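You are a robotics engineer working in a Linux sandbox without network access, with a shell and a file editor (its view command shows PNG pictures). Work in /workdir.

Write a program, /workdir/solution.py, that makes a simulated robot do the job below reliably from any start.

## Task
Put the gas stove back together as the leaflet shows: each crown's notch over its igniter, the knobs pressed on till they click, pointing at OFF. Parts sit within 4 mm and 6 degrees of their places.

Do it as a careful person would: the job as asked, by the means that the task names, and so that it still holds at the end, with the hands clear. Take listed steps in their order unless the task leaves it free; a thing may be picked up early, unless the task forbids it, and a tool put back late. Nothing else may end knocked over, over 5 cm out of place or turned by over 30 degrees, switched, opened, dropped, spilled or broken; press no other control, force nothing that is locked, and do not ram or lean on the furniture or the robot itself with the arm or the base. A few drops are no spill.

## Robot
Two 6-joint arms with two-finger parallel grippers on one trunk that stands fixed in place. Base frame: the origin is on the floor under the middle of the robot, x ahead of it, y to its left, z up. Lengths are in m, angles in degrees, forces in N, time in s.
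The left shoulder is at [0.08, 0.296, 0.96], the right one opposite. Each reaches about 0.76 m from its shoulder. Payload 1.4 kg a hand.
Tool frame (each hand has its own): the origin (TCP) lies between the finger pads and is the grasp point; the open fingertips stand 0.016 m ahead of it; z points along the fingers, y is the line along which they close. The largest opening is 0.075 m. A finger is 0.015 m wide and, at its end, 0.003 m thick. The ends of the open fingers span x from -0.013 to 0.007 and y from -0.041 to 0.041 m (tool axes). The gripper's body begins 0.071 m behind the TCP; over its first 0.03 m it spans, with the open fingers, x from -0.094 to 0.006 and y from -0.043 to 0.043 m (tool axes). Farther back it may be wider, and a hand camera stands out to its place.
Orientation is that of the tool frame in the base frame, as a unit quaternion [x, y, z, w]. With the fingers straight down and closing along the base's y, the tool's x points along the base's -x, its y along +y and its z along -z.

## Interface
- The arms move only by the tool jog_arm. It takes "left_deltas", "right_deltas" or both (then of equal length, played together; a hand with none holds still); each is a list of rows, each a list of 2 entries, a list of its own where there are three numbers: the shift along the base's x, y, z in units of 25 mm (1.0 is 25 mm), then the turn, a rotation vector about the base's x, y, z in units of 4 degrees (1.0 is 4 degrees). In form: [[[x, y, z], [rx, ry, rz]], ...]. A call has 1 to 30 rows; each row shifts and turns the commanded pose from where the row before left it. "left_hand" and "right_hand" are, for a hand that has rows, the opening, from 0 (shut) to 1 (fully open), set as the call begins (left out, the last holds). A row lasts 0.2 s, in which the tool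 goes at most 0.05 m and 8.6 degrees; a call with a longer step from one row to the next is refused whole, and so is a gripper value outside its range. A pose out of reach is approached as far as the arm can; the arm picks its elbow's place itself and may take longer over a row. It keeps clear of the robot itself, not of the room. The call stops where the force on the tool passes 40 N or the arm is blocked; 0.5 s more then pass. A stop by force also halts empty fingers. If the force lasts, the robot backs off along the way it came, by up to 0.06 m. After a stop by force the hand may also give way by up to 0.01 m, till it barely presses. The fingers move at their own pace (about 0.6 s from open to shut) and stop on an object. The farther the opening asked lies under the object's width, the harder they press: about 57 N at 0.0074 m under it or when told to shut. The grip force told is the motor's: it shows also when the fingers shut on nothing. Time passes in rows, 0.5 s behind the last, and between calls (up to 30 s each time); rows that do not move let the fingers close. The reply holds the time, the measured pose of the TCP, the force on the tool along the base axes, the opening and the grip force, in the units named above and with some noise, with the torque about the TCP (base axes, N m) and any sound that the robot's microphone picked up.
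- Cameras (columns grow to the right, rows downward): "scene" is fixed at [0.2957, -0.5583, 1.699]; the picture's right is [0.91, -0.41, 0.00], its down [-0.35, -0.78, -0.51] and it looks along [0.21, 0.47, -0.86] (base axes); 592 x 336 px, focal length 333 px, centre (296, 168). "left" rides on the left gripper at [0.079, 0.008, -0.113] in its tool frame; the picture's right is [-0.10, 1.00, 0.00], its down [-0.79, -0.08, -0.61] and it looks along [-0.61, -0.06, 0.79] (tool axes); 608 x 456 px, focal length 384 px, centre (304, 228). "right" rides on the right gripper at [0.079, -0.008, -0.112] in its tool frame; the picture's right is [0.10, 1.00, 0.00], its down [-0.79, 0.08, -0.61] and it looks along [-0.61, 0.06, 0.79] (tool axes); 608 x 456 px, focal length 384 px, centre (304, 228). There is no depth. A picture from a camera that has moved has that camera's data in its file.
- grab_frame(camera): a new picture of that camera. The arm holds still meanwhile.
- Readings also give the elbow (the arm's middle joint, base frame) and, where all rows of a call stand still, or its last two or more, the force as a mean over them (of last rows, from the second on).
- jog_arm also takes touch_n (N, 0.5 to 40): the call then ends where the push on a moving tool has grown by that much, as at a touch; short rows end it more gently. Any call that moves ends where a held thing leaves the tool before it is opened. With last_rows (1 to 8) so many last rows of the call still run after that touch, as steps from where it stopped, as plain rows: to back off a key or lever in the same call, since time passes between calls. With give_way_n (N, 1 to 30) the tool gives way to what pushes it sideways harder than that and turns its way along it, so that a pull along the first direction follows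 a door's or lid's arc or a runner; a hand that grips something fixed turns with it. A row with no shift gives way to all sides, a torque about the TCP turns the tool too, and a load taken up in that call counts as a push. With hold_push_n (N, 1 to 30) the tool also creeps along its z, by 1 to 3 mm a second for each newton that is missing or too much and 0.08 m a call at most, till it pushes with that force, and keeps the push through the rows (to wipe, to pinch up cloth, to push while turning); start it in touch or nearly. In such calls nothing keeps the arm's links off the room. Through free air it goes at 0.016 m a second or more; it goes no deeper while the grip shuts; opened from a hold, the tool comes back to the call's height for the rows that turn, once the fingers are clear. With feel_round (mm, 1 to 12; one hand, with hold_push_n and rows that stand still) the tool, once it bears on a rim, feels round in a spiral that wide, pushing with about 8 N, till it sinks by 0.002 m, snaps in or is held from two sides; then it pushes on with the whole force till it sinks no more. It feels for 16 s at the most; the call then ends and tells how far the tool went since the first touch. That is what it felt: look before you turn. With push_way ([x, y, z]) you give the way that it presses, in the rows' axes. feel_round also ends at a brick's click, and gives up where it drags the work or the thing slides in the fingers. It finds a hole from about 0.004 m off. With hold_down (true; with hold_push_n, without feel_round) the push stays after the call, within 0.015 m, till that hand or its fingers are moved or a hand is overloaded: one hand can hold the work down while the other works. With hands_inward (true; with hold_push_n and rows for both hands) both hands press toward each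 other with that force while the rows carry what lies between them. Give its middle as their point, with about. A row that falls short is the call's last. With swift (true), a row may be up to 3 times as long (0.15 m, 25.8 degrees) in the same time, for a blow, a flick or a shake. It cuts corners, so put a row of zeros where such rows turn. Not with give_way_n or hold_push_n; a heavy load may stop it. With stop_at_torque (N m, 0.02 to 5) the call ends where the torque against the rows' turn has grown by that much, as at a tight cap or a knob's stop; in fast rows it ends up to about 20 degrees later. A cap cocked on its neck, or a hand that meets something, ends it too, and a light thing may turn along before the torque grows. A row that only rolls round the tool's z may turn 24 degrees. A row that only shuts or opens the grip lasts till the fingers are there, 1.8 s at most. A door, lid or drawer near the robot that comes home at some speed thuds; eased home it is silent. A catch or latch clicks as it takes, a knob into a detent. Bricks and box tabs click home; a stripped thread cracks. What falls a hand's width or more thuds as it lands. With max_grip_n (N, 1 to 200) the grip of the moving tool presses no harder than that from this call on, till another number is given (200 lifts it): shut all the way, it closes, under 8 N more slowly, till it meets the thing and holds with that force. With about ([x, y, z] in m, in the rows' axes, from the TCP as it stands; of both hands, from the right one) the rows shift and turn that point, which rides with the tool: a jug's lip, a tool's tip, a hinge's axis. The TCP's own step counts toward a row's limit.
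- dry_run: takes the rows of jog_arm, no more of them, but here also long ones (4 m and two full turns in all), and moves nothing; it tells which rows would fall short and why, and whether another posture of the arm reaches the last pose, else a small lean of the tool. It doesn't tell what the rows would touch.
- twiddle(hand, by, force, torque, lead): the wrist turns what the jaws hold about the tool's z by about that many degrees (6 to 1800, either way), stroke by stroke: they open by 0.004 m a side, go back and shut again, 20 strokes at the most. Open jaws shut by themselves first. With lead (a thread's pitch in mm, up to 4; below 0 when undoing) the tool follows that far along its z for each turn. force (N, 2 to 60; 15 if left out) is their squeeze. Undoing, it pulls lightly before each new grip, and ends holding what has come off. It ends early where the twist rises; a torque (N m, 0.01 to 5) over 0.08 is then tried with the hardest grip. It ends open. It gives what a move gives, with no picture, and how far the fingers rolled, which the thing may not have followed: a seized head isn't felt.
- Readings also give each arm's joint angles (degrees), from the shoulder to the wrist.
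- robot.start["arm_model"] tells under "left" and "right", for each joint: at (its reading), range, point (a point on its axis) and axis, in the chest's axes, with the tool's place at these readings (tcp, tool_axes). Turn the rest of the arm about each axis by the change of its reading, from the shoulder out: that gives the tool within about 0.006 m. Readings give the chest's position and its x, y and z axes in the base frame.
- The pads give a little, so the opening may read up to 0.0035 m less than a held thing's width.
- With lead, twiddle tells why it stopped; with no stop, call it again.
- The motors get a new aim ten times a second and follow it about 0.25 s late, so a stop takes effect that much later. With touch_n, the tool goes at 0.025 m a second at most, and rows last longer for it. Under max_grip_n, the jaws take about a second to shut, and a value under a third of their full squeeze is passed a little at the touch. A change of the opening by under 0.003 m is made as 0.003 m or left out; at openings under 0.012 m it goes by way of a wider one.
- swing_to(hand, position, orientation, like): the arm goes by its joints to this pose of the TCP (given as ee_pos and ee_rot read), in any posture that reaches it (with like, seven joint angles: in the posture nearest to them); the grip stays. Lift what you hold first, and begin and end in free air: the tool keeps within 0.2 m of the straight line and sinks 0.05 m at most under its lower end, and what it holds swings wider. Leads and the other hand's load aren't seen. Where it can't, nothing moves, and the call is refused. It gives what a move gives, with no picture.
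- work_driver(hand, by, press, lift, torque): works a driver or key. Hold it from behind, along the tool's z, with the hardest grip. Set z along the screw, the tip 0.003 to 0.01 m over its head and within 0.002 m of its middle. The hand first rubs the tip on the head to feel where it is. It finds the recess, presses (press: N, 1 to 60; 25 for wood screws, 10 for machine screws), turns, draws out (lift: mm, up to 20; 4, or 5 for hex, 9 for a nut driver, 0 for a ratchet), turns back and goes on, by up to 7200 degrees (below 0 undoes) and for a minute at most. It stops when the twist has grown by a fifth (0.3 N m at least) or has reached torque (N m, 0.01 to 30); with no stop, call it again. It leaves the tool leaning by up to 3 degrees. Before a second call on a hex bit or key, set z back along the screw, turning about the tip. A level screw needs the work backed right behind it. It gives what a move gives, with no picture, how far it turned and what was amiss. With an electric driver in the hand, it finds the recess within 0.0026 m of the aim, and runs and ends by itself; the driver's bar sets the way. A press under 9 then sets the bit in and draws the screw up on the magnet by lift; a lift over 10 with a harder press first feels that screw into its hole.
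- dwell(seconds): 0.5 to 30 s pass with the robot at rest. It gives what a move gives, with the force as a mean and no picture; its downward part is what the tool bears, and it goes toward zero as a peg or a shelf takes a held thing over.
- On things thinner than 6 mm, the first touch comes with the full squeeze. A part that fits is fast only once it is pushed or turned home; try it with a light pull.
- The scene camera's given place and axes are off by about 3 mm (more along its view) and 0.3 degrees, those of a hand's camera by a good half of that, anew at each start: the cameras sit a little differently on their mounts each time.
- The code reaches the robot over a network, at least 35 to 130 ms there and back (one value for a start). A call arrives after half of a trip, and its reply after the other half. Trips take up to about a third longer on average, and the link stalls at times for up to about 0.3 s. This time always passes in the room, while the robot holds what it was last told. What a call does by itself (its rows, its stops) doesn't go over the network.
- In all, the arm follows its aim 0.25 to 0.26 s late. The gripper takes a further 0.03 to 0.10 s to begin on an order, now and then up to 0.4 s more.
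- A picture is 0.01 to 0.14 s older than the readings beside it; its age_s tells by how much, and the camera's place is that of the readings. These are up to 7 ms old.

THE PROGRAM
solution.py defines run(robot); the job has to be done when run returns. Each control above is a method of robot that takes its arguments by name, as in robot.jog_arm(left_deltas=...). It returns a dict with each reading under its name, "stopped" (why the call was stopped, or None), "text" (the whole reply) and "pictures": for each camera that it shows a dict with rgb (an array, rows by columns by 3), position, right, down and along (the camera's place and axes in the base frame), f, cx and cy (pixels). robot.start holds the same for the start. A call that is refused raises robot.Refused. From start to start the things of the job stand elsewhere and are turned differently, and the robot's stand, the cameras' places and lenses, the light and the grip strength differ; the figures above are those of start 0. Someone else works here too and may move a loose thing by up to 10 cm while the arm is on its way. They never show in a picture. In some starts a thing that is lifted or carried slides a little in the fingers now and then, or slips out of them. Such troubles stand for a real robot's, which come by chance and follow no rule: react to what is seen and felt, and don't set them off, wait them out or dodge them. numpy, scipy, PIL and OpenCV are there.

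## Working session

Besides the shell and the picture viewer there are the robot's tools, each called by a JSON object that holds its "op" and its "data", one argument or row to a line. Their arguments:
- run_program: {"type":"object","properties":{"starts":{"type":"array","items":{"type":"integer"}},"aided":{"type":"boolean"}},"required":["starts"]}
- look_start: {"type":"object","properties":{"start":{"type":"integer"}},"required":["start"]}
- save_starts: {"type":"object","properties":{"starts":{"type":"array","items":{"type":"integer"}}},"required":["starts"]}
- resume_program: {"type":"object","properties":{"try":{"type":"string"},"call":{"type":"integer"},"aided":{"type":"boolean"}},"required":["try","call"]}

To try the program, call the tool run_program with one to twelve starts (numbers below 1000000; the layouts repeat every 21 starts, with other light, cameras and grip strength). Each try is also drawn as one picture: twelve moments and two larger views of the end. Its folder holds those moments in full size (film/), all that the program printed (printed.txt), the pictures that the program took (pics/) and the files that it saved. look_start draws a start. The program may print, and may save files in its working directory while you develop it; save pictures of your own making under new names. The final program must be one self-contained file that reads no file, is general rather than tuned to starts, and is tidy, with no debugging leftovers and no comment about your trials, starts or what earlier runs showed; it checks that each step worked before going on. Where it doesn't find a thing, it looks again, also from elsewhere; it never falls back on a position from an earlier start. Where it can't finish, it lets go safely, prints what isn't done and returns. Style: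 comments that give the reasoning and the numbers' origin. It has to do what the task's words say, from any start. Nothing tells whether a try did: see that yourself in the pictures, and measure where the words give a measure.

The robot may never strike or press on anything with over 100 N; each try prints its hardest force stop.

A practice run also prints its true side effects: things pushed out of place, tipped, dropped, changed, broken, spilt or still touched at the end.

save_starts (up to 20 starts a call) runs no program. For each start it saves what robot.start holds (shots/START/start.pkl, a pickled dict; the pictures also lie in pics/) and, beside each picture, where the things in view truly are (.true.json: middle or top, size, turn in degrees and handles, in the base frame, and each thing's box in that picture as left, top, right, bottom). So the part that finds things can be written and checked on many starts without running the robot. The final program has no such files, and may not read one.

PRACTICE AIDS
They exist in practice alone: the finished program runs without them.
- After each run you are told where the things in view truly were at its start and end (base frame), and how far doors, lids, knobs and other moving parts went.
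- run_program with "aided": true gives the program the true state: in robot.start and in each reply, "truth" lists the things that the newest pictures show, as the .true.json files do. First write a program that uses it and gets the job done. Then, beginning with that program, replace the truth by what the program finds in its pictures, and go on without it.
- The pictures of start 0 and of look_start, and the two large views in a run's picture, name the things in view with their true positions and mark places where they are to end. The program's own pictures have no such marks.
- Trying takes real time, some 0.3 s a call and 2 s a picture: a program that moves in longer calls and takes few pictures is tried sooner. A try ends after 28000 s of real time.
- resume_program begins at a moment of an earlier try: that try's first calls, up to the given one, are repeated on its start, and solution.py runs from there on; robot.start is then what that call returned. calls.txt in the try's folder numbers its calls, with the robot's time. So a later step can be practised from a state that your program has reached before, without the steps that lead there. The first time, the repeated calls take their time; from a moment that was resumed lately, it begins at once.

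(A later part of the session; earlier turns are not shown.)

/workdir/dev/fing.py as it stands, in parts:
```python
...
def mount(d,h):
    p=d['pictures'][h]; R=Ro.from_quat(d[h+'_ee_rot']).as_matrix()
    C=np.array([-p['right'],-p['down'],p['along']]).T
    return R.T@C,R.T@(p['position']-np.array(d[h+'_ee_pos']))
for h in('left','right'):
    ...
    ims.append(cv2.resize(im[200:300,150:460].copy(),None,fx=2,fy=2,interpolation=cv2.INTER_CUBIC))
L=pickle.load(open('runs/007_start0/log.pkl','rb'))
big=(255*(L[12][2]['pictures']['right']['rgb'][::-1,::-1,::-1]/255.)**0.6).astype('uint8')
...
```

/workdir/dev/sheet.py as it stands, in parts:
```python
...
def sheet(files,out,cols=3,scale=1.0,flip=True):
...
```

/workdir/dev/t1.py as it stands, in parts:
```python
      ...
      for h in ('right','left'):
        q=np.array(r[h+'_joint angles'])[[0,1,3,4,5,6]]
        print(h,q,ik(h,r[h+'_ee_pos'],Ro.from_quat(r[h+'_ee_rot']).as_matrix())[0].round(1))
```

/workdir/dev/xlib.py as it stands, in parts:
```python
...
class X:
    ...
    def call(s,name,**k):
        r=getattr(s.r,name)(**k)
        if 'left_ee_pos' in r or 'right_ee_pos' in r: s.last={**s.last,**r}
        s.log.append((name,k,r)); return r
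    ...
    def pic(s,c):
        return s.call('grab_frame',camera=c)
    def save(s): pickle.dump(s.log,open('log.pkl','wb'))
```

View /workdir/dev/s.png

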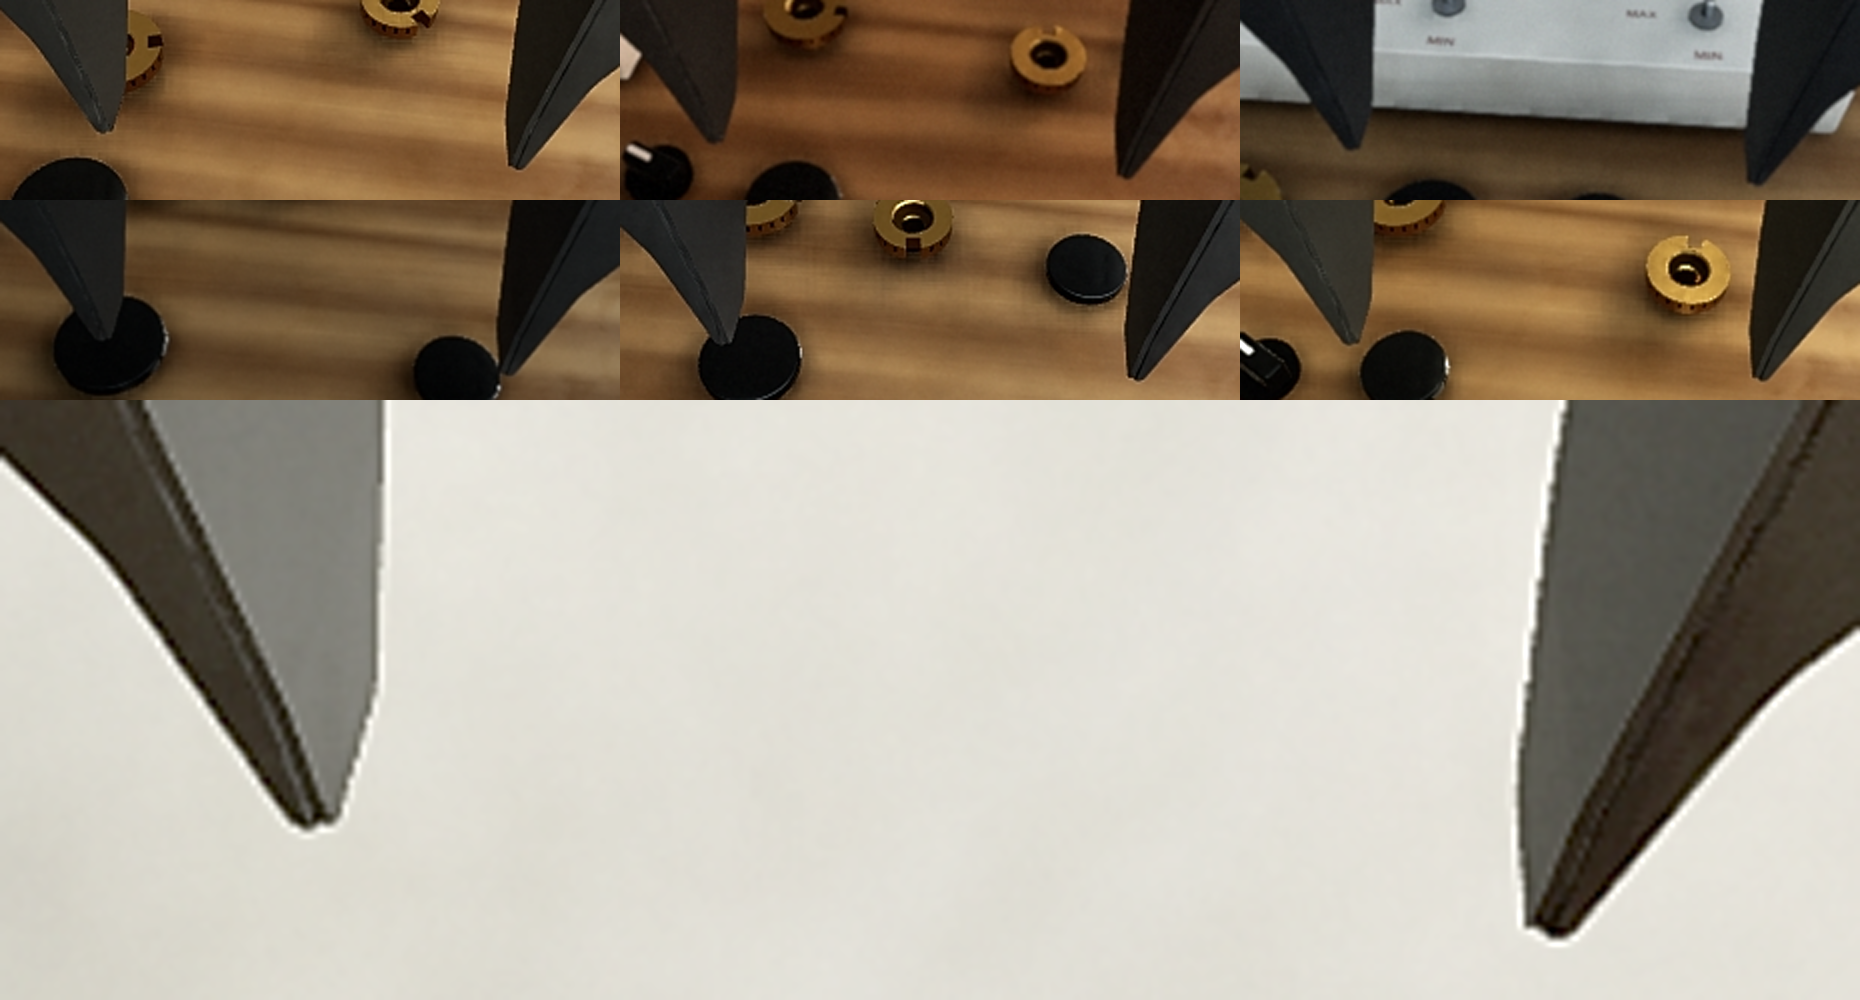

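```bash
cd /workdir; cat > dev/v0.py <<'E'
import numpy as np, cv2, pickle
from scipy.spatial.transform import Rotation as Ro
from scipy.ndimage import gaussian_filter1d
def pose(R=np.eye(3),t=(0,0,0)):
    T=np.eye(4);T[:3,:3]=R;T[:3,3]=t;return T
inv=np.linalg.inv
def app(T,P): return np.asarray(P)@T[:3,:3].T+T[:3,3]
def expm(v): return pose(Ro.from_rotvec(v[3:]).as_matrix(),v[:3])
def logm(T): return np.r_[T[:3,3],Ro.from_matrix(T[:3,:3]).as_rotvec()]
def rzm(a): return Ro.from_euler('z',a,degrees=True).as_matrix()
MR=Ro.from_matrix([[0.0974,-0.7871,-0.6091],[0.9952,0.0771,0.0596],[0,-0.6120,0.7908]]).as_matrix()
MOUNT={'right':pose(MR,[0.079,-0.0077,-0.1125])}
S=np.diag([1,-1,1.]);MOUNT['left']=pose(S@MR@np.diag([-1,1,1.]),[0.079,0.0077,-0.1125])
FA=np.array([[6.4,1.5,11],[7.9,5.5,-20],[9,23,-60],[6.5,23.5,-66],[-40,25,-70],[-75,-0.5,-55],[-6,-0.5,15],[6.4,-1,11]])/1000
FB=np.array([[7,2,11],[7.8,7,-19],[5,25,-53],[6,26,-68],[-40,25,-70],[-75,-0.5,-55],[-6,-0.5,15],[6.4,-1,11]])/1000
RACK=np.array([[5,-35,-66],[5,26,-66],[5,26,-85],[5,-35,-85]])/1000
class View:
    def __init__(s,p,h=None,gap=0.075,mount=None):
        s.rgb=p['rgb'].astype(np.float32); s.f=p['f']; s.c=np.array([p['cx'],p['cy']])-0.5; s.h=h
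        s.T=pose(Ro.from_matrix(np.array([p['right'],p['down'],p['along']]).T).as_matrix(),p['position'])
        s.gray=s.rgb@np.float32([0.2,0.5,0.3]); s.gap=gap
        m=np.zeros(s.gray.shape,np.uint8)
        if h:
            Ti=inv(MOUNT[h] if mount is None else mount); sg=1 if h=='right' else -1
            for F,k in((FA,sg),(FB,-sg),(RACK,-sg)):
                cv2.fillPoly(m,[s.proj(app(Ti,(F+[0,gap/2,0])*[1,k,1])).round().astype(np.int32)],1)
            m[-42:]=1
        s.hand=m; s.mask=cv2.dilate(m,np.ones((21,21),np.uint8)); s.mask[:3]=s.mask[-3:]=1; s.mask[:,:3]=s.mask[:,-3:]=1
    def proj(s,X): return s.f*X[...,:2]/np.maximum(X[...,2:],1e-3)+s.c
    def free(s,uv):
        u=np.clip(uv.round(),0,np.array(s.mask.shape[::-1])-1).astype(int); return s.mask[u[...,1],u[...,0]]==0
def remap(img,uv): return cv2.remap(img,uv[...,0].astype(np.float32),uv[...,1].astype(np.float32),cv2.INTER_LINEAR,borderMode=cv2.BORDER_REPLICATE)
def line(a,b,n,sign=1,trim=0.04):
    a,b=np.array(a,float),np.array(b,float); t=np.linspace(trim,1-trim,n)[:,None]
    return np.c_[a+(b-a)*t,np.tile((b-a)/np.linalg.norm(b-a),(n,1)),np.full(n,sign)]
def ring(x,y,z,r,n,sign=1):
    a=(np.arange(n)+0.5)*2*np.pi/n; c,s=np.cos(a),np.sin(a)
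    return np.c_[x+r*c,y+r*s,np.full(n,z),-s,c,0*a,np.full(n,sign)]
def cyl_outline(x,y,r,z0,z1,eye,n,sign=1,nside=3):
    # ccw seen from above; sign +1: outside brighter
    E=ring(x,y,z1,r,n,sign); near=((eye[:2]-E[:,:2])*(E[:,:2]-[x,y])).sum(1)>0
    E[near,2]=z0
    d=eye[:2]-[x,y]; D=np.linalg.norm(d); out=[E]
    if D>r*1.2 and nside:
        a0=np.arctan2(d[1],d[0]); b=np.arccos(r/D)
        for a,za,zb in((a0+b,z0,z1),(a0-b,z1,z0)):
            px,py=x+r*np.cos(a),y+r*np.sin(a); out.append(line((px,py,za),(px,py,zb),nside,sign,0.2))
    return np.vstack(out)
def blocked(P,eye,solids,m=0):
    D=eye-P; D=np.where(np.abs(D)<1e-9,1e-9,D); out=np.zeros(len(P),bool)
    for s in solids:
        if len(s)==5:
            x,y,r,z0,z1=s; o=P[:,:2]-[x,y]; a=(D[:,:2]**2).sum(1); b=(o*D[:,:2]).sum(1); q=b*b-a*((o*o).sum(1)-(r+m)**2)
            w=np.sqrt(np.maximum(q,0)); ta,tb=(z0-m-P[:,2])/D[:,2],(z1+m-P[:,2])/D[:,2]
            lo=np.maximum((-b-w)/a,np.minimum(ta,tb)); hi=np.minimum((-b+w)/a,np.maximum(ta,tb))
        else:
            ta,tb=(np.array(s[0::2])-m-P)/D,(np.array(s[1::2])+m-P)/D
            lo=np.minimum(ta,tb).max(1); hi=np.maximum(ta,tb).min(1)
        out|=(np.minimum(hi,1)>np.maximum(lo,0)+1e-6)
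    return out
def normals(v,T,E):
    X=app(T,E[:,:3]); uv=v.proj(X); t=v.proj(X+E[:,3:6]@T[:3,:3].T*1e-4)-uv; t/=np.linalg.norm(t,axis=1)[:,None]+1e-12
    return X,uv,np.c_[-t[:,1],t[:,0]]
def search(v,uv,n,sign,reach,img=None):
    offs=np.arange(-reach-3,reach+3.01,0.5); t=n[:,::-1]*[1,-1]; pts=uv[:,None]+n[:,None]*offs[None,:,None]
    img=v.gray if img is None else img
    prof=sum(remap(img,pts+k*t[:,None]) for k in(-1.5,0,1.5))/3
    g=gaussian_filter1d(prof,1.6,axis=1,order=1)*2
    if g.ndim==3: sc=np.linalg.norm(g,axis=2); lev=gaussian_filter1d(prof.max(2),3,axis=1)
    else: sc=np.where(sign[:,None]==0,np.abs(g),g*sign[:,None]); lev=gaussian_filter1d(prof,3,axis=1)
    rel=sc/(lev+25)
    pk=(sc[:,1:-1]>sc[:,:-2])&(sc[:,1:-1]>=sc[:,2:])&(np.abs(offs[1:-1])<=reach)&v.free(pts[:,1:-1])
    val=np.where(pk,rel[:,1:-1]*np.exp(-0.5*(offs[1:-1]/(0.8*reach))**2),0); k=val.argmax(1)+1; i=np.arange(len(uv))
    a,b,c=sc[i,k-1],sc[i,k],sc[i,k+1]
    d=offs[k]+0.25*(a-c)/np.minimum(a-2*b+c,-1e-6)
    return d,np.where(val.max(1)>0,rel[i,k],0)
def fit(v,T,edges,sig,reaches=(10,5,3,2),T0=None,thr=0.025,img=None):
    T0=T if T0 is None else T0; W=np.diag(1/np.array(sig)**2)
    for reach in reaches:
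        E=edges(inv(T)[:3,3]); X,uv,n=normals(v,T,E); ok=v.free(uv)&(X[:,2]>0.02); E,uv,n=E[ok],uv[ok],n[ok]
        if len(E)<8: return None
        d,st=search(v,uv,n,E[:,6],reach,img); tgt=uv+n*d[:,None]; w0=np.clip((st-thr)/thr,0,1)
        for it in range(5):
            X=app(T,E[:,:3]); r=((tgt-v.proj(X))*n).sum(1)
            g=np.c_[n,-(n*X[:,:2]).sum(1)/X[:,2]]*v.f/X[:,2:]@T[:3,:3]; J=np.c_[g,np.cross(E[:,:3],g)]
            c=max(0.5,reach*0.5*0.7**it); w=w0/(1+(r/c)**2)**2/1.0**2
            H=J.T@(J*w[:,None])+W; T=T@expm(np.linalg.solve(H,J.T@(w*r)+W@logm(inv(T)@T0)))
    good=(np.abs(r)<1)&(w0>0.3)
    return dict(T=T,H=H,E=E,tgt=tgt,n=n,r=r,w=w,good=good,frac=good.mean())
def coarse(v,T,edges,rng=60,rolls=(-6,-4,-2,0,2,4,6)):
    g=cv2.GaussianBlur(np.log(v.gray+25),(0,0),2.5); gx,gy=cv2.Sobel(g,-1,1,0)/8,cv2.Sobel(g,-1,0,1)/8
    gx[v.mask>0]=0;gy[v.mask>0]=0; nm=np.hypot(gx,gy)+0.015; gx=np.pad(gx/nm,2*rng+60);gy=np.pad(gy/nm,2*rng+60)
    E=edges(inv(T)[:3,3]); best=(-1,)
    for ro in rolls:
        Q=pose(rzm(ro)); X,uv,n=normals(v,Q@T,E); ok=(X[:,2]>0.02)&(np.abs(uv-v.c)<v.c+rng).all(1)
        sc=0
        for (u,w),nn,sg in zip((uv[ok]+2*rng+60).round().astype(int),n[ok],E[ok,6]):
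            sl=np.s_[w-rng:w+rng+1:2,u-rng:u+rng+1:2]; a=gx[sl]*nn[0]+gy[sl]*nn[1]; sc=sc+(np.maximum(a*sg,0) if sg else np.abs(a))**2
        j,i=np.unravel_index(np.argmax(sc),sc.shape)
        if sc.max()>best[0]: best=(sc.max(),expm([0,0,0,-(2*j-rng)/v.f*0.92,(2*i-rng)/v.f*0.88,0])@Q@T)
    return best[1]
def draw(v,res,T=None,E=None,flip=False):
    im=v.rgb[:,:,::-1].astype(np.uint8).copy()
    for r in ([res] if isinstance(res,dict) else res or []):
        if r is None: continue
        for p,g in zip(v.proj(app(r['T'],r['E'][:,:3])),r['good']): cv2.circle(im,tuple((p*16).round().astype(int).tolist()),14,(0,255,0) if g else (0,0,255),-1,cv2.LINE_AA,4)
    return im
def views(run):
    L=pickle.load(open(run+'/log.pkl','rb')); out=[]; last=L[0][2]
    for i,(n,a,r) in enumerate(L):
        if 'left_ee_pos' in r: last=r
        if n=='grab_frame' and a['camera']!='scene':
            h=a['camera']; v=View(r['pictures'][h],h,last[h+'_finger_gap']); v.i=i; v.q=np.array(last[h+'_joint angles'])[[0,1,3,4,5,6]]; v.rd=last; v.truth=r.get('truth'); out.append(v)
    return L,out
G=dict(p=0.135,a=0.0585,aw=0.0585,yb=0.038,dz=0.005,rc=0.0145,zc=0.0086,ys=-0.0737,rs=0.01,hs=0.003,W=0.21,D=0.1075,Db=0.1075,Wb=0.21,Df=0.1075,H=0.0476)
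def stove_edges(eye,g=G,tag=False):
    out=[]
    for i in(-1,0,1):
        x=i*g['p']; C=[(x-g['aw'],g['yb']-g['a']),(x+g['aw'],g['yb']-g['a']),(x+g['aw'],g['yb']+g['a']),(x-g['aw'],g['yb']+g['a'])]
        for k in range(4):
            A,B=np.array(C[k]),np.array(C[(k+1)%4]); t=B-A; wall=(eye[:2]-A)@[-t[1],t[0]]>0
            z=-g['dz'] if wall else 0; out.append((1 if wall else 0,line((*A,z),(*B,z),16,1,0.1)))
        out.append((2,cyl_outline(x,g['yb'],g['rc'],-g['dz'],g['zc'],eye,24)))
        out.append((3,cyl_outline(x,g['ys'],g['rs'],0,g['hs'],eye,20,1,0)))
    C=[(-g['W'],-g['Df']),(g['W'],-g['Df']),(g['W'],g['D']),(-g['W'],g['D'])]; Cb=[(-g['Wb'],-g['Db']),(g['Wb'],-g['Db']),(g['Wb'],g['D']),(-g['Wb'],g['D'])]
    for k in range(4):
        A,B=np.array(C[k]),np.array(C[(k+1)%4]); t=B-A; wall=(eye[:2]-A)@[t[1],-t[0]]>0
        if wall: out.append((5,line((*Cb[k],-g['H']),(*Cb[(k+1)%4],-g['H']),30 if k%2==0 else 20,-1)))
        else: out.append((4,line((*A,0),(*B,0),30 if k%2==0 else 20,-1)))
    E=np.vstack([np.c_[e,np.full(len(e),k)] for k,e in out]); E=np.c_[E,np.arange(len(E))]
    if tag: return E
    ign=[(i*G['p'],G['yb']-r,0.0035,-0.005,0.016) for i,r in zip((-1,0,1),(0.0257,0.0193,0.0222))]+[(i*G['p'],G['ys'],0.005,0.003,0.015) for i in(-1,0,1)]
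    cups=[(i*G['p'],G['yb'],0.016,-0.005,0.01) for i in(-1,0,1)]
    return E[~blocked(E[:,:3],eye,ign)&~(blocked(E[:,:3],eye,cups)&(E[:,7]!=2))]
E
cat > dev/t2.py <<'E'
import sys,time; sys.path.insert(0,'dev')
from v0 import *; from sheet import sheet
out={};ims=[]
for s in(0,1,8):
    L,V=views(f'runs/007_start{s}')
    st=[t for t in L[0][2]['truth'] if t['name']=='gas stove'][0]
    Ts=pose(rzm(st['yaw']),[*st['centre'][:2],0.797])@pose(t=[0,-0.0125,0])
    t0=time.time()
    for v in V:
        if v.T[2,2]>0: continue
        T=inv(v.T)@Ts; T=coarse(v,T,stove_edges)
        r=fit(v,T,stove_edges,[0.02]*3+[0.1]*3,(16,10,6,4,3,2))
        out[s,v.i]=dict(r,h=v.h,Tc=v.T,Ts=Ts,q=v.q,rd={k:x for k,x in v.rd.items() if k not in('pictures','truth')})
        if len(out)%24==1: ims.append(draw(v,r))
    print(s,time.time()-t0,[round(o['frac'],2) for k,o in out.items() if k[0]==s])
pickle.dump(out,open('dev/fits.pkl','wb')); sheet(ims[:9],'dev/s.png',3,1)
E
python3 dev/t2.py | sed 's/np.float64//g'
```

```text
0 6.452810049057007 [(0.83), (0.73), (0.6), (0.78), (0.56), (0.55), (0.82), (0.75), (0.65), (0.61), (0.53), (0.54), (0.73), (0.77), (0.75), (0.74), (0.76), (0.74), (0.76), (0.61), (0.69), (0.69), (0.79), (0.82), (0.77), (0.73), (0.77), (0.82), (0.79), (0.78), (0.73), (0.84), (0.82), (0.84), (0.81), (0.86), (0.85), (0.85), (0.67), (0.55), (0.64), (0.48), (0.57), (0.66), (0.65), (0.53), (0.53), (0.47), (0.49), (0.53), (0.55), (0.53), (0.54), (0.55), (0.52), (0.53), (0.55), (0.66), (0.66), (0.65), (0.66), (0.47), (0.6), (0.57), (0.67), (0.7), (0.54), (0.63), (0.6), (0.6), (0.61), (0.59), (0.6), (0.59), (0.6), (0.59)]
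1 6.807568788528442 [(0.63), (0.77), (0.57), (0.65), (0.61), (0.76), (0.72), (0.65), (0.68), (0.68), (0.71), (0.63), (0.56), (0.59), (0.55), (0.56), (0.55), (0.56), (0.53), (0.65), (0.7), (0.64), (0.63), (0.79), (0.63), (0.69), (0.67), (0.64), (0.66), (0.64), (0.55), (0.69), (0.68), (0.71), (0.72), (0.71), (0.7), (0.74), (0.49), (0.51), (0.49), (0.72), (0.75), (0.49), (0.53), (0.58), (0.54), (0.5), (0.61), (0.5), (0.68), (0.66), (0.66), (0.65), (0.67), (0.66), (0.68), (0.44), (0.69), (0.51), (0.56), (0.47), (0.5), (0.47), (0.43), (0.6), (0.45), (0.58), (0.43), (0.6), (0.59), (0.6), (0.59), (0.6), (0.59), (0.62)]
8 6.893686532974243 [(0.71), (0.72), (0.53), (0.59), (0.69), (0.73), (0.66), (0.72), (0.75), (0.62), (0.73), (0.66), (0.69), (0.7), (0.69), (0.67), (0.68), (0.67), (0.69), (0.56), (0.49), (0.66), (0.25), (0.36), (0.75), (0.75), (0.69), (0.6), (0.79), (0.71), (0.5), (0.7), (0.7), (0.71), (0.71), (0.7), (0.72), (0.72), (0.7), (0.55), (0.6), (0.67), (0.63), (0.68), (0.54), (0.62), (0.58), (0.61), (0.63), (0.7), (0.68), (0.71), (0.7), (0.72), (0.7), (0.69), (0.7), (0.62), (0.69), (0.72), (0.72), (0.61), (0.65), (0.55), (0.61), (0.6), (0.57), (0.61), (0.72), (0.62), (0.65), (0.63), (0.63), (0.64), (0.64), (0.62)]
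```

View /workdir/dev/s.png

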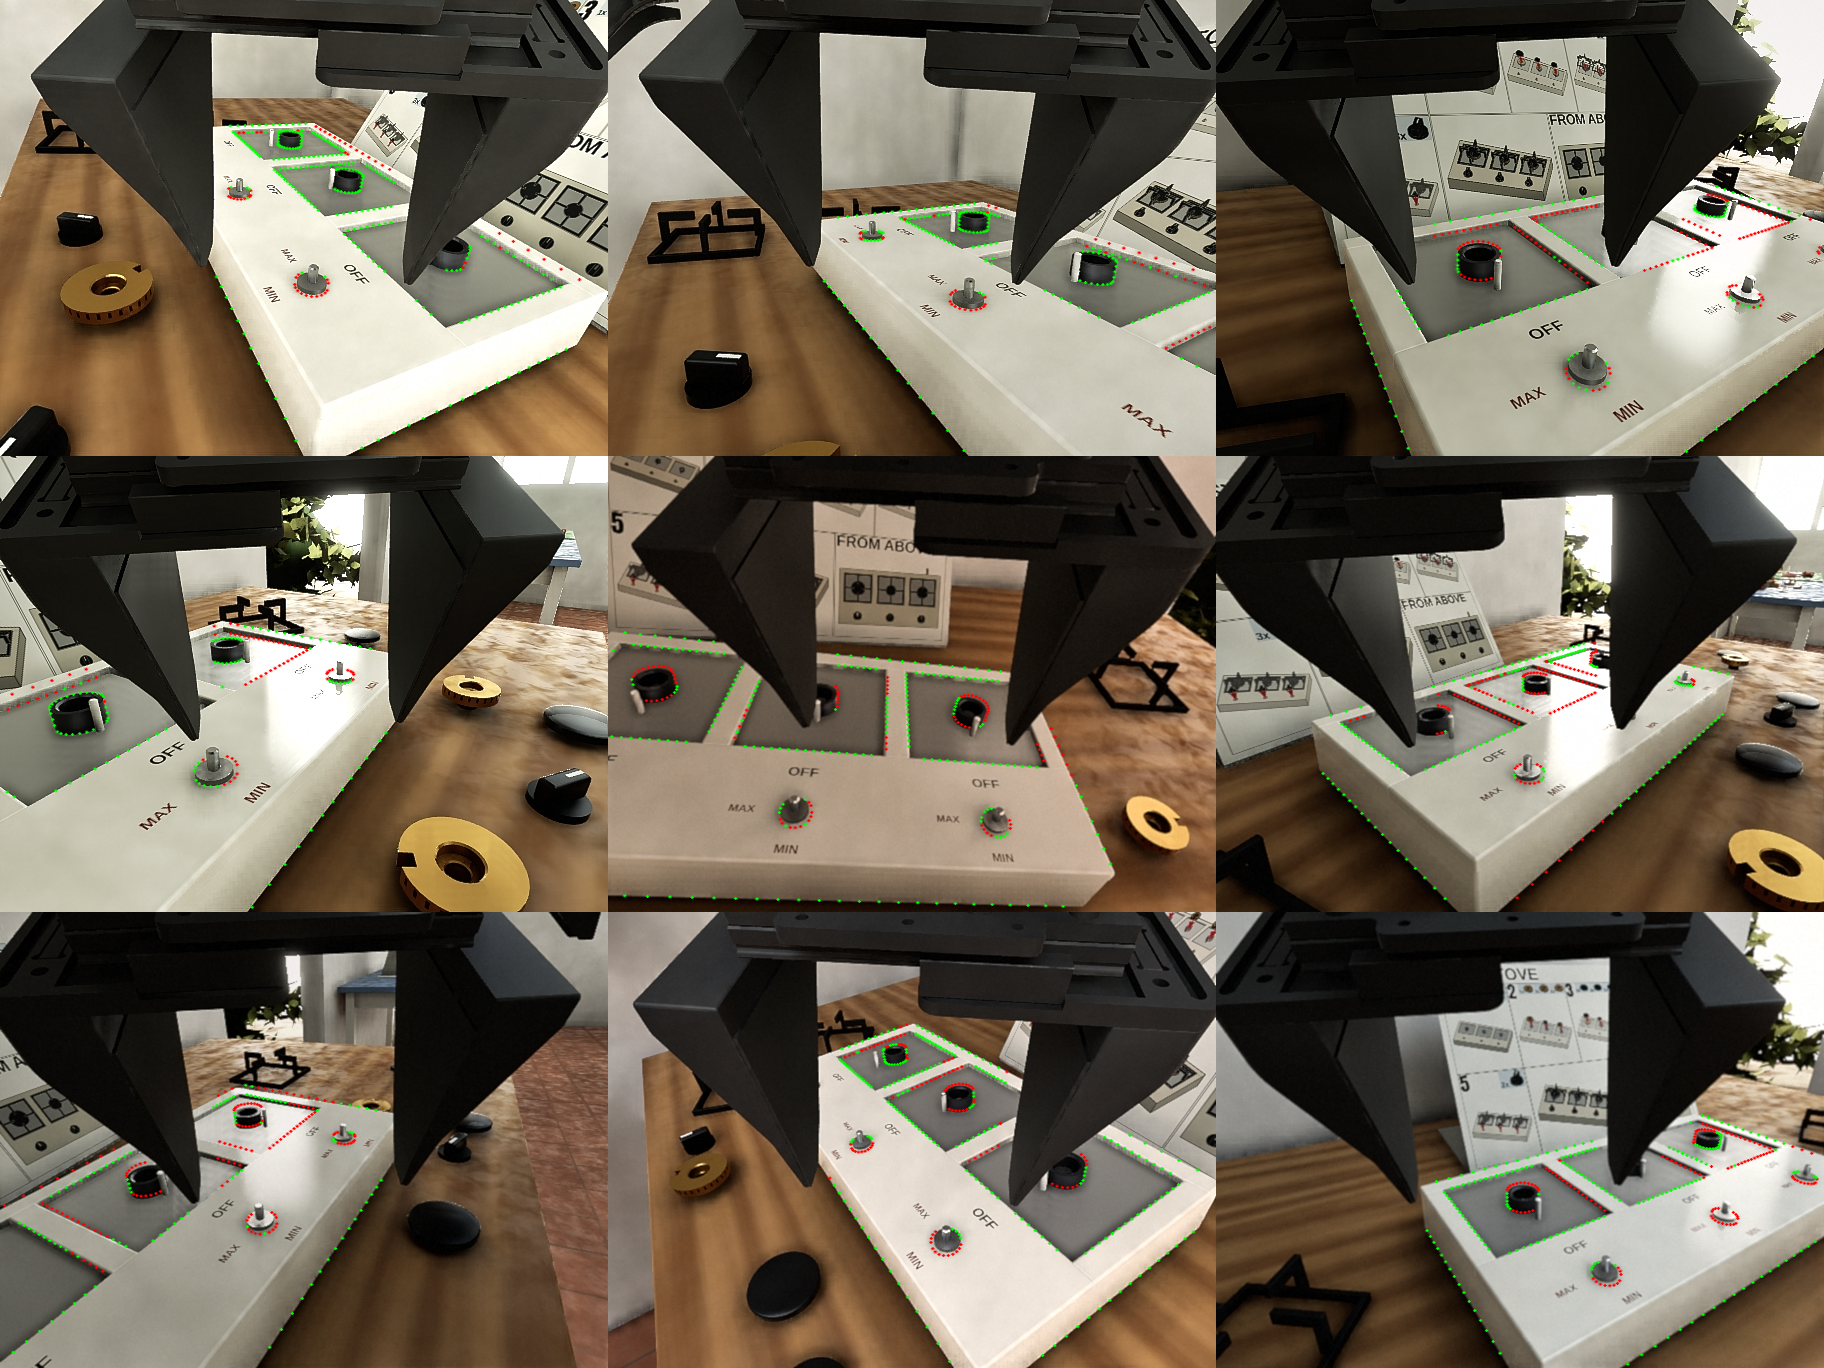

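```bash
cd /workdir; cat > dev/t3.py <<'E'
import sys,time; sys.path.insert(0,'dev')
from v0 import *; from sheet import sheet
F=pickle.load(open('dev/fits.pkl','rb')); VV={}
for s in(0,1,8):
    for v in views(f'runs/007_start{s}')[1]:
        if (s,v.i) in F: VV[s,v.i]=v
keys=[k for k in G if k not in('W',)]
for it in range(7):
    A=np.eye(len(keys))*1e3;b=np.zeros(len(keys)); st={}
    for k,v in VV.items():
        r=fit(v,F[k]['T'],stove_edges,[0.02]*3+[0.1]*3,(5,4) if it<4 else (3,2)); F[k].update(r)
        if r['frac']<0.45: continue
        T=r['T'];E=r['E'];n=r['n'];eye=inv(T)[:3,3]; X=app(T,E[:,:3])
        g=np.c_[n,-(n*X[:,:2]).sum(1)/X[:,2]]*v.f/X[:,2:]@T[:3,:3]; J=np.c_[g,np.cross(E[:,:3],g)]
        E0=stove_edges(eye,G,True); D=[]
        for kk in keys:
            E1=stove_edges(eye,{**G,kk:G[kk]+1e-6},True)
            D.append((((E1-E0)[E[:,8].astype(int),:3]*1e6)*g).sum(1) if len(E1)==len(E0) else 0*g[:,0])
        D=np.clip(np.array(D).T,-1e4,1e4); w=r['w'] if it>=3 else (r['w']>0)/(1+(r['r']/2)**2)
        Hi=inv(J.T@(J*w[:,None])+np.eye(6)); Dr=D-J@(Hi@(J.T@(D*w[:,None]))); rr=r['r']-J@(Hi@(J.T@(w*r['r'])))
        A+=Dr.T@(Dr*w[:,None]); b+=Dr.T@(w*rr)
        for t in range(6): st.setdefault((k[0],t),[]).extend(r['r'][(E[:,7]==t)&(r['w']>0.02)])
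    d=np.linalg.solve(A,b)
    for kk,x in zip(keys,d): G[kk]+=x
    print(it,{k:round(float(x)*1000,2) for k,x in G.items()},np.mean([f['frac'] for f in F.values()]).round(3))
for k,x in st.items(): print(k,len(x),np.median(x).round(2),np.std(x).round(2))
pickle.dump(F,open('dev/fits.pkl','wb')); pickle.dump(G,open('dev/G.pkl','wb'))
# mean rectified top view
acc=0;cnt=0
xs,ys=np.meshgrid(np.arange(-0.215,0.215,0.00025),np.arange(0.0,-0.115,-0.00025)); P=np.stack([xs,ys,0*xs],-1)
for k,v in VV.items():
    if F[k]['frac']<0.75 or k[0]!=0: continue
    X=app(F[k]['T'],P); uv=v.proj(X); w=v.free(uv)*(X[...,2]>0.02)/np.linalg.norm(X,axis=2)**6
    acc=acc+remap(v.rgb,uv)*w[...,None]; cnt=cnt+w
im=acc/(cnt[...,None]+1e-9); np.save('dev/rect.npy',im); cv2.imwrite('dev/s.png',im[:,:,::-1].astype('uint8'))
E
python3 dev/t3.py
```

```text
0 {'p': 135.26, 'a': 58.8, 'aw': 58.53, 'yb': 37.54, 'dz': 4.46, 'rc': 14.72, 'zc': 7.35, 'ys': -73.87, 'rs': 9.08, 'hs': 3.06, 'W': 210.0, 'D': 108.46, 'Db': 108.05, 'Wb': 210.5, 'Df': 108.21, 'H': 48.02} 0.627
1 {'p': 135.36, 'a': 58.89, 'aw': 58.54, 'yb': 37.45, 'dz': 3.87, 'rc': 14.89, 'zc': 6.98, 'ys': -73.82, 'rs': 8.77, 'hs': 3.19, 'W': 210.0, 'D': 109.48, 'Db': 108.11, 'Wb': 210.67, 'Df': 108.21, 'H': 48.14} 0.701
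2 {'p': 135.38, 'a': 58.75, 'aw': 58.52, 'yb': 37.54, 'dz': 3.14, 'rc': 15.0, 'zc': 6.89, 'ys': -73.6, 'rs': 8.76, 'hs': 3.16, 'W': 210.0, 'D': 110.31, 'Db': 107.85, 'Wb': 210.65, 'Df': 108.02, 'H': 48.22} 0.724
3 {'p': 135.29, 'a': 58.55, 'aw': 58.36, 'yb': 37.17, 'dz': 2.02, 'rc': 14.92, 'zc': 7.34, 'ys': -73.91, 'rs': 8.76, 'hs': 3.13, 'W': 210.0, 'D': 110.91, 'Db': 108.0, 'Wb': 210.4, 'Df': 108.33, 'H': 48.29} 0.768
4 {'p': 135.23, 'a': 58.38, 'aw': 58.24, 'yb': 36.9, 'dz': 1.34, 'rc': 14.74, 'zc': 7.76, 'ys': -74.13, 'rs': 8.75, 'hs': 3.15, 'W': 210.0, 'D': 111.29, 'Db': 108.09, 'Wb': 210.26, 'Df': 108.49, 'H': 48.38} 0.837
5 {'p': 135.2, 'a': 58.28, 'aw': 58.18, 'yb': 36.82, 'dz': 1.04, 'rc': 14.59, 'zc': 7.99, 'ys': -74.18, 'rs': 8.74, 'hs': 3.16, 'W': 210.0, 'D': 111.5, 'Db': 108.07, 'Wb': 210.19, 'Df': 108.49, 'H': 48.43} 0.854
6 {'p': 135.19, 'a': 58.24, 'aw': 58.16, 'yb': 36.79, 'dz': 0.92, 'rc': 14.47, 'zc': 8.12, 'ys': -74.19, 'rs': 8.74, 'hs': 3.16, 'W': 210.0, 'D': 111.6, 'Db': 108.06, 'Wb': 210.16, 'Df': 108.49, 'H': 48.47} 0.86
(0, 0) 3959 0.07 0.22
(0, 1) 4311 0.1 0.34
(0, 2) 2530 -0.05 0.43
(0, 3) 2309 0.02 0.34
(0, 4) 2198 -0.11 0.26
(0, 5) 1618 -0.03 0.16
(1, 0) 4380 -0.0 0.21
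(1, 1) 5055 0.04 0.27
(1, 2) 2476 -0.22 0.44
(1, 3) 2387 -0.0 0.34
(1, 4) 2618 -0.01 0.23
(1, 5) 1428 0.01 0.14
(8, 0) 4710 -0.02 0.18
(8, 1) 4878 -0.01 0.16
(8, 2) 2660 -0.27 0.4
(8, 3) 2630 -0.12 0.27
(8, 4) 2362 0.04 0.26
(8, 5) 2266 0.03 0.13
```

View /workdir/dev/s.png

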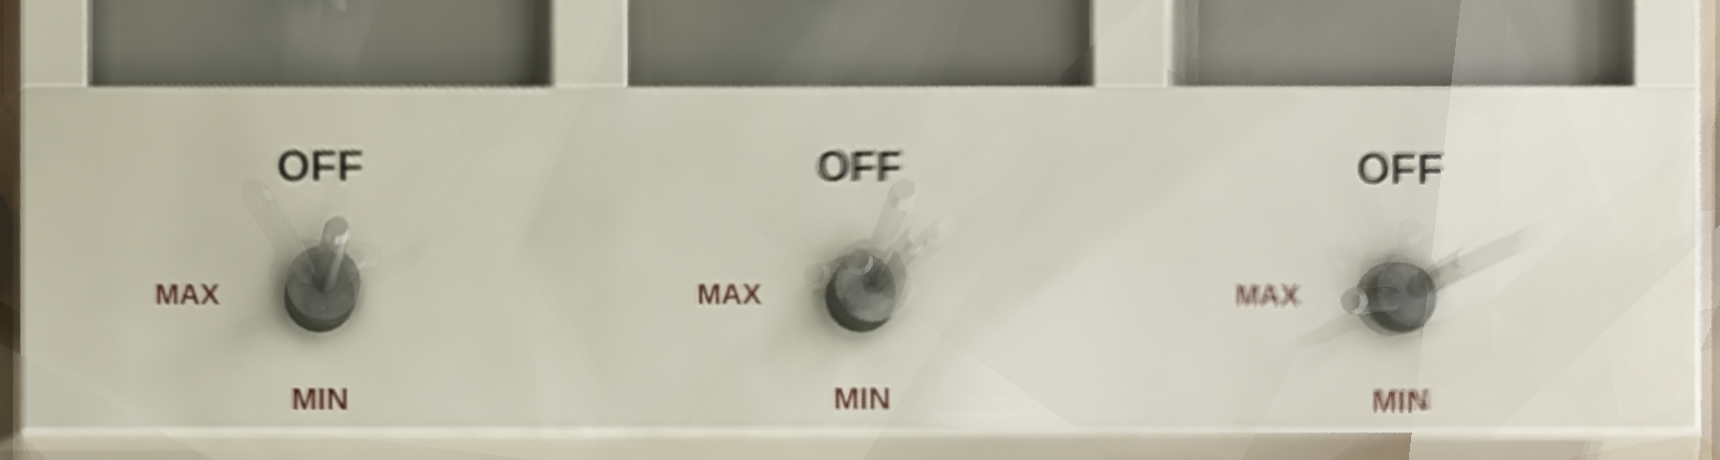

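```bash
cd /workdir; python3 - <<'E'
import re
s=open('dev/v0.py').read()
s=s.replace("G=dict(p=0.135,a=0.0585,aw=0.0585,yb=0.038,dz=0.005,rc=0.0145,zc=0.0086,ys=-0.0737,rs=0.01,hs=0.003,W=0.21,D=0.1075,Db=0.1075,Wb=0.21,Df=0.1075,H=0.0476)",
"G=dict(p=0.135,a=0.058,aw=0.058,yb=0.035,dz=0.005,dw=0.005,rc=0.014,zc=0.008,ys=-0.0755,rs=0.00875,hs=0.003,W=0.21,D=0.11,Db=0.11,Wb=0.21,Df=0.11,H=0.048)")
s=s.replace("z=-g['dz'] if wall else 0; out.append((1 if wall else 0,line((*A,z),(*B,z),16,1,0.1)))",
"out.append((1 if wall else 0,line((*A,0),(*B,0),16,1,0.1)))\n            if wall: out.append((6,line((*A,-g['dw']),(*B,-g['dw']),8,1,0.2)))")
open('dev/v0.py','w').write(s)
s=open('dev/t3.py').read()
s=s.replace("not in('W',)","not in('p','yb')").replace("range(6): st","range(7): st").replace("for it in range(7):","for f in F.values(): f['T']=f['T']@pose(t=[0,0.0016,0])\nfor it in range(5):").replace("(5,4) if it<4 else (3,2)","(3,2)").replace("if it>=3","if it>=1")
s=s.replace("for k,x in st.items(): print(k,len(x),np.median(x).round(2),np.std(x).round(2))","print([(k,len(x),float(np.median(x).round(2)),float(np.std(x).round(2))) for k,x in st.items()])")
open('dev/t3.py','w').write(s)
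E
python3 dev/t3.py
cat > dev/t4.py <<'E'
import sys; sys.path.insert(0,'dev')
from v0 import *; from kin import Kin
from scipy.optimize import least_squares
np.set_printoptions(linewidth=200,suppress=True)
F=pickle.load(open('dev/fits.pkl','rb'))
for s in(0,1,8):
  d=pickle.load(open(f'shots/{s}/start.pkl','rb'))
  for h in('right','left'):
    K=Kin(d['arm_model'][h],np.array(d['chest position']))
    fs=[f for k,f in F.items() if k[0]==s and f['h']==h and f['frac']>0.6]
    # error of the tool pose, as a twist about the TCP in base axes
    Es=[];Js=[];Rs=[];Ps=[];Q=[];tau=[]
    for f in fs:
        Ts=f['Ts']@pose(t=[0,0,-0.001]); Tt=Ts@inv(f['T'])@inv(MOUNT[h]); Tr=f['Tc']@inv(MOUNT[h])
        Es.append(np.r_[Tt[:3,3]-Tr[:3,3],Ro.from_matrix(Tt[:3,:3]@Tr[:3,:3].T).as_rotvec()])
        p,R,P,A=K.fk(f['q'],True); Js.append(np.vstack([np.cross(A,p-P).T,A.T])); Rs.append(R); Ps.append(p-Ts[:3,3]); Q.append(f['q'])
        coms=[(P[1]+P[2])/2,(P[2]+P[3])/2,P[4],P[5]+R[:,2]*0.03]; ms=[1.3,1.0,0.7,0.9]; first=[0,0,1,2,3,3]
        tau.append([sum(A[j]@np.cross(c-P[j],[0,0,-9.81*m]) for c,m in list(zip(coms,ms))[first[j]:]) for j in range(6)])
    Es=np.array(Es);tau=np.array(tau);Q=np.array(Q); sc=np.r_[[1000]*3,[57.3]*3]
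    print(s,h,len(fs),'mean',(Es.mean(0)*sc).round(1),'sd',(Es.std(0)*sc).round(2))
    def run(name,cols):
        A=[np.hstack([c(i) for c in cols]) for i in range(len(fs))]; W=np.r_[[1/0.0005]*3,[1/0.002]*3]
        M=np.vstack([a*W[:,None] for a in A]); y=(Es*W).ravel(); x=np.linalg.solve(M.T@M+np.eye(M.shape[1])/0.03**2,M.T@y)
        r=np.array([e-a@x for e,a in zip(Es,A)]); print('   %-22s'%name,(r.std(0)*sc).round(2),(x*57.3).round(1) if 'J' in name else '')
        return r
    Z=np.zeros((3,3))
    sk=lambda v:np.array([[0,-v[2],v[1]],[v[2],0,-v[0]],[-v[1],v[0],0]])
    world=lambda i:np.block([[np.eye(3),-sk(Ps[i])[:,2:]],[Z,np.eye(3)[:,2:]]])*0.05
    mt=lambda i:np.vstack([Rs[i],Z])*0.1
    mr=lambda i:np.vstack([Z,Rs[i]])
    J=lambda i:Js[i]; Jt=lambda i:(Js[i]*tau[i])[:,1:]*0.3; Jq=lambda i:Js[i]*np.radians(Q[i]-Q.mean(0))
    run('tool const',[world,mt,mr])
    run('J',[J,world,mt])
    run('J+tool',[J,mr,world,mt])
    run('J+tau',[J,Jt,world,mt])
    r=run('J+tau+q+tool',[J,Jt,Jq,mr,world,mt])
E
python3 dev/t4.py
```

```text
0 {'p': 135.0, 'a': 57.79, 'aw': 57.79, 'yb': 35.0, 'dz': 4.93, 'dw': 4.44, 'rc': 14.13, 'zc': 8.59, 'ys': -75.73, 'rs': 8.73, 'hs': 3.24, 'W': 209.95, 'D': 110.85, 'Db': 109.43, 'Wb': 209.64, 'Df': 109.79, 'H': 48.5} 0.84
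1 {'p': 135.0, 'a': 57.79, 'aw': 57.76, 'yb': 35.0, 'dz': 4.92, 'dw': 4.56, 'rc': 14.16, 'zc': 8.65, 'ys': -75.7, 'rs': 8.71, 'hs': 3.24, 'W': 209.93, 'D': 110.88, 'Db': 109.33, 'Wb': 209.59, 'Df': 109.78, 'H': 48.59} 0.864
2 {'p': 135.0, 'a': 57.78, 'aw': 57.74, 'yb': 35.0, 'dz': 4.92, 'dw': 4.62, 'rc': 14.18, 'zc': 8.69, 'ys': -75.69, 'rs': 8.7, 'hs': 3.25, 'W': 209.91, 'D': 110.89, 'Db': 109.27, 'Wb': 209.56, 'Df': 109.78, 'H': 48.64} 0.863
3 {'p': 135.0, 'a': 57.78, 'aw': 57.73, 'yb': 35.0, 'dz': 4.91, 'dw': 4.65, 'rc': 14.2, 'zc': 8.72, 'ys': -75.68, 'rs': 8.69, 'hs': 3.26, 'W': 209.9, 'D': 110.89, 'Db': 109.25, 'Wb': 209.54, 'Df': 109.78, 'H': 48.66} 0.862
4 {'p': 135.0, 'a': 57.77, 'aw': 57.72, 'yb': 35.0, 'dz': 4.91, 'dw': 4.67, 'rc': 14.21, 'zc': 8.74, 'ys': -75.68, 'rs': 8.69, 'hs': 3.26, 'W': 209.89, 'D': 110.89, 'Db': 109.23, 'Wb': 209.54, 'Df': 109.78, 'H': 48.66} 0.862
[((0, 0), 3963, 0.03, 0.2), ((0, 1), 4348, 0.0, 0.32), ((0, 2), 3690, 0.12, 0.37), ((0, 3), 2326, -0.0, 0.36), ((0, 4), 2251, -0.01, 0.29), ((0, 5), 1612, -0.04, 0.17), ((0, 6), 1229, -0.04, 0.36), ((1, 0), 4399, -0.01, 0.19), ((1, 1), 5066, -0.02, 0.4), ((1, 2), 3684, -0.05, 0.35), ((1, 3), 2386, -0.0, 0.33), ((1, 4), 2663, 0.03, 0.26), ((1, 5), 1429, 0.01, 0.16), ((1, 6), 997, 0.01, 0.47), ((8, 0), 4718, -0.05, 0.18), ((8, 1), 4902, -0.15, 0.23), ((8, 2), 3903, -0.12, 0.31), ((8, 3), 2627, -0.13, 0.27), ((8, 4), 2360, 0.15, 0.29), ((8, 5), 2265, 0.04, 0.17), ((8, 6), 759, 0.02, 0.39)]
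0 right 33 mean [-0.4 -2.5 -8.3 -1.5  0.8  2.3] sd [1.36 3.4  1.69 0.94 0.91 0.2 ]
   tool const             [1.4  2.24 1.79 1.1  0.6  0.17] 
   J                      [1.67 1.16 1.29 0.37 0.56 0.19] [-0.2 -0.3  1.1  0.9  0.2 -2.9  5.4  2.9 -1.5 -0.   0.   0.1  2. ]
   J+tool                 [1.28 1.12 1.19 0.34 0.49 0.21] [ 0.3 -0.2  0.7  1.5 -0.  -1.2  0.7 -0.1 -1.1  8.  -1.7 -2.6  3.1  0.3 -0.1  2.3]
   J+tau                  [1.57 1.04 1.16 0.27 0.59 0.19] [-0.2 -0.5 -1.7  1.1  0.3 -2.9  0.1  1.5 -0.2 -4.3 -0.   5.4  3.5 -3.3 -0.4  0.2  0.   1.3]
   J+tau+q+tool           [1.33 0.95 1.1  0.28 0.5  0.17] [ 0.3 -0.2 -1.5  1.2 -0.1 -1.2  0.1  0.9 -0.4 -1.7  0.  -0.5 -0.2  0.1  0.2  1.  -0.2  0.6  0.4 -1.1  5.6 -2.  -5.5  2.6  0.5 -0.2  0.3]
0 left 38 mean [-2.6  2.7 -7.7  2.1  1.   0. ] sd [1.62 1.92 1.58 0.42 0.28 0.17]
   tool const             [1.06 1.94 1.4  0.61 0.72 0.18] 
   J                      [0.48 0.94 0.65 0.18 0.09 0.11] [-0.2 -0.1  0.4  1.6  1.2 -0.8  4.9 -4.9 -2.7  1.1  1.  -1.4  0.9]
   J+tool                 [0.5  0.9  0.62 0.18 0.09 0.12] [-0.1 -0.   0.4  1.7  1.1 -0.1 -0.2 -0.1  0.6  5.4 -4.4 -2.6  0.6  1.  -1.1  0.8]
   J+tau                  [0.51 0.78 0.41 0.15 0.08 0.11] [-0.2 -1.3 -0.1  1.6  1.2 -0.8  0.2  0.3  1.4 -0.6 -0.   6.  -5.7 -5.9  1.1  1.1 -1.5  0.9]
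   J+tau+q+tool           [0.48 0.68 0.42 0.16 0.06 0.13] [-0.2 -0.8 -0.6  1.7  1.1 -0.1  0.2  0.3  1.4 -0.3 -0.  -0.4 -0.1  0.1  0.1 -0.3 -0.  -0.1 -0.1  0.7  4.7 -4.4 -4.6  0.8  0.9 -1.2  0.7]
1 right 37 mean [-2.5 -0.2 -3.4 -1.1  0.3 -3.1] sd [1.31 1.   0.83 0.44 0.88 0.16]
   tool const             [0.7  0.88 0.95 0.32 0.98 0.18] 
   J                      [0.5  0.77 0.46 0.17 0.17 0.13] [ 0.  -0.2 -0.2  0.8  1.9  2.7 -2.6  5.2 -4.3 -3.3 -0.2 -1.   0.7]
   J+tool                 [0.45 0.76 0.45 0.17 0.12 0.13] [ 0.2 -0.3  0.   0.6  1.8  1.4  0.3  0.1  1.5 -2.   2.8 -4.  -1.9 -0.3 -0.2  0.8]
   J+tau                  [0.44 0.74 0.48 0.18 0.15 0.13] [ 0.1 -0.8 -0.4  0.7  1.9  2.8  0.1  0.3  0.4  1.   0.  -1.4  5.1 -4.9 -3.  -0.1 -1.   0.8]
   J+tau+q+tool           [0.4  0.74 0.41 0.17 0.07 0.12] [ 0.2 -0.8  0.1  0.6  1.8  1.5  0.   0.1 -0.   1.4 -0.  -0.  -0.2 -0.4 -0.6  0.1 -0.1  0.3  0.1  1.5 -0.5  3.  -5.  -1.7 -0.1 -0.1  0.9]
1 left 38 mean [ 0.1  0.4 -5.6 -0.6  0.5 -1.4] sd [0.91 1.26 1.64 0.26 0.39 0.22]
   tool const             [0.72 0.77 1.5  0.38 0.52 0.21] 
   J                      [0.63 0.63 0.94 0.11 0.08 0.11] [-0.3  0.3 -0.  -0.1 -1.5 -1.2 -1.5  4.4 -1.  -1.7 -0.8 -1.   2.1]
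   J+tool                 [0.61 0.64 0.92 0.1  0.09 0.11] [-0.3  0.3  0.  -0.2 -1.5 -0.4 -0.1  0.   0.7 -1.2  4.9 -0.9 -2.1 -0.8 -0.7  2.1]
   J+tau                  [0.5  0.62 0.92 0.1  0.06 0.11] [-0.3 -0.3 -1.1 -0.2 -1.5 -1.2  0.1  0.7  0.5 -0.5 -0.  -0.9  4.  -1.4 -1.8 -0.6 -1.   2.4]
   J+tau+q+tool           [0.53 0.61 0.82 0.08 0.07 0.11] [-0.3 -1.8  1.2 -0.9 -1.5 -0.4  0.6 -0.4  1.8  0.  -0.   0.  -1.1 -0.2  0.2  0.4 -0.1 -0.   0.1  0.7 -0.5  3.9 -1.8 -1.8 -0.6 -0.7  1.8]
8 right 36 mean [-2.  -0.6 -9.8 -1.7  4.4 -0.8] sd [2.28 5.02 3.15 1.   0.56 0.11]
   tool const             [1.72 3.74 3.65 2.11 0.79 0.23] 
   J                      [1.65 1.46 2.25 0.2  0.47 0.13] [-0.1  0.7 -0.7  4.7  1.3  0.2 11.2  4.9 -5.8 -0.2 -2.3 -0.9  1. ]
   J+tool                 [1.53 1.4  2.22 0.2  0.47 0.12] [ 0.   0.6 -0.7  4.9  1.   0.1  0.5 -0.   0.3 12.5  2.5 -5.8  1.5 -2.3 -0.5  1.1]
   J+tau                  [1.52 1.27 2.18 0.19 0.44 0.13] [ -0.   -0.7   1.6   4.8   1.4   0.4   0.2  -1.5   3.5  -0.5  -0.   13.7   4.2 -11.    0.8  -2.   -0.7   1.4]
   J+tau+q+tool           [1.31 1.12 2.14 0.19 0.42 0.14] [ 0.1  2.2  1.3  2.8  1.3  0.3 -0.6 -1.2 10.2  0.3 -0.  -0.4  1.4  0.1  1.7 -0.4 -0.2  0.2 -0.2  0.3 13.8  2.5 -6.7  1.8 -1.9 -0.   1.2]
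8 left 38 mean [-1.9 -0.3 -2.7 -0.9 -0.8  0.5] sd [1.01 0.81 1.87 0.12 0.1  0.15]
   tool const             [0.56 0.75 1.81 0.24 0.31 0.12] 
   J                      [0.63 0.99 1.35 0.31 0.13 0.13] [-0.3  0.4  0.  -1.5 -0.4  0.3 -9.7  4.2  0.7  1.1 -0.7 -1.1  1.5]
   J+tool                 [0.67 0.81 1.22 0.14 0.07 0.11] [-0.3  0.5 -0.  -1.  -0.5  0.4 -0.1 -0.7  0.1 -7.1  3.6  1.   0.5 -0.6 -1.2  0.8]
   J+tau                  [0.45 0.8  1.11 0.15 0.09 0.2 ] [-0.1 -1.4  0.5 -1.3 -0.2  0.6  0.3 -0.1  1.1 -5.5 -0.  -4.4  3.1 -5.2 -0.2  0.3 -0.9  0.4]
   J+tau+q+tool           [0.49 0.72 0.9  0.12 0.07 0.11] [-0.1  2.  -0.6 -1.1 -0.3  0.5 -0.6  0.4  1.7  0.5 -0.  -0.1  1.8  0.1  0.  -0.1 -0.  -0.  -0.7 -0.1 -4.1  3.2 -1.9 -0.4 -0.1 -1.1  1.2]
```

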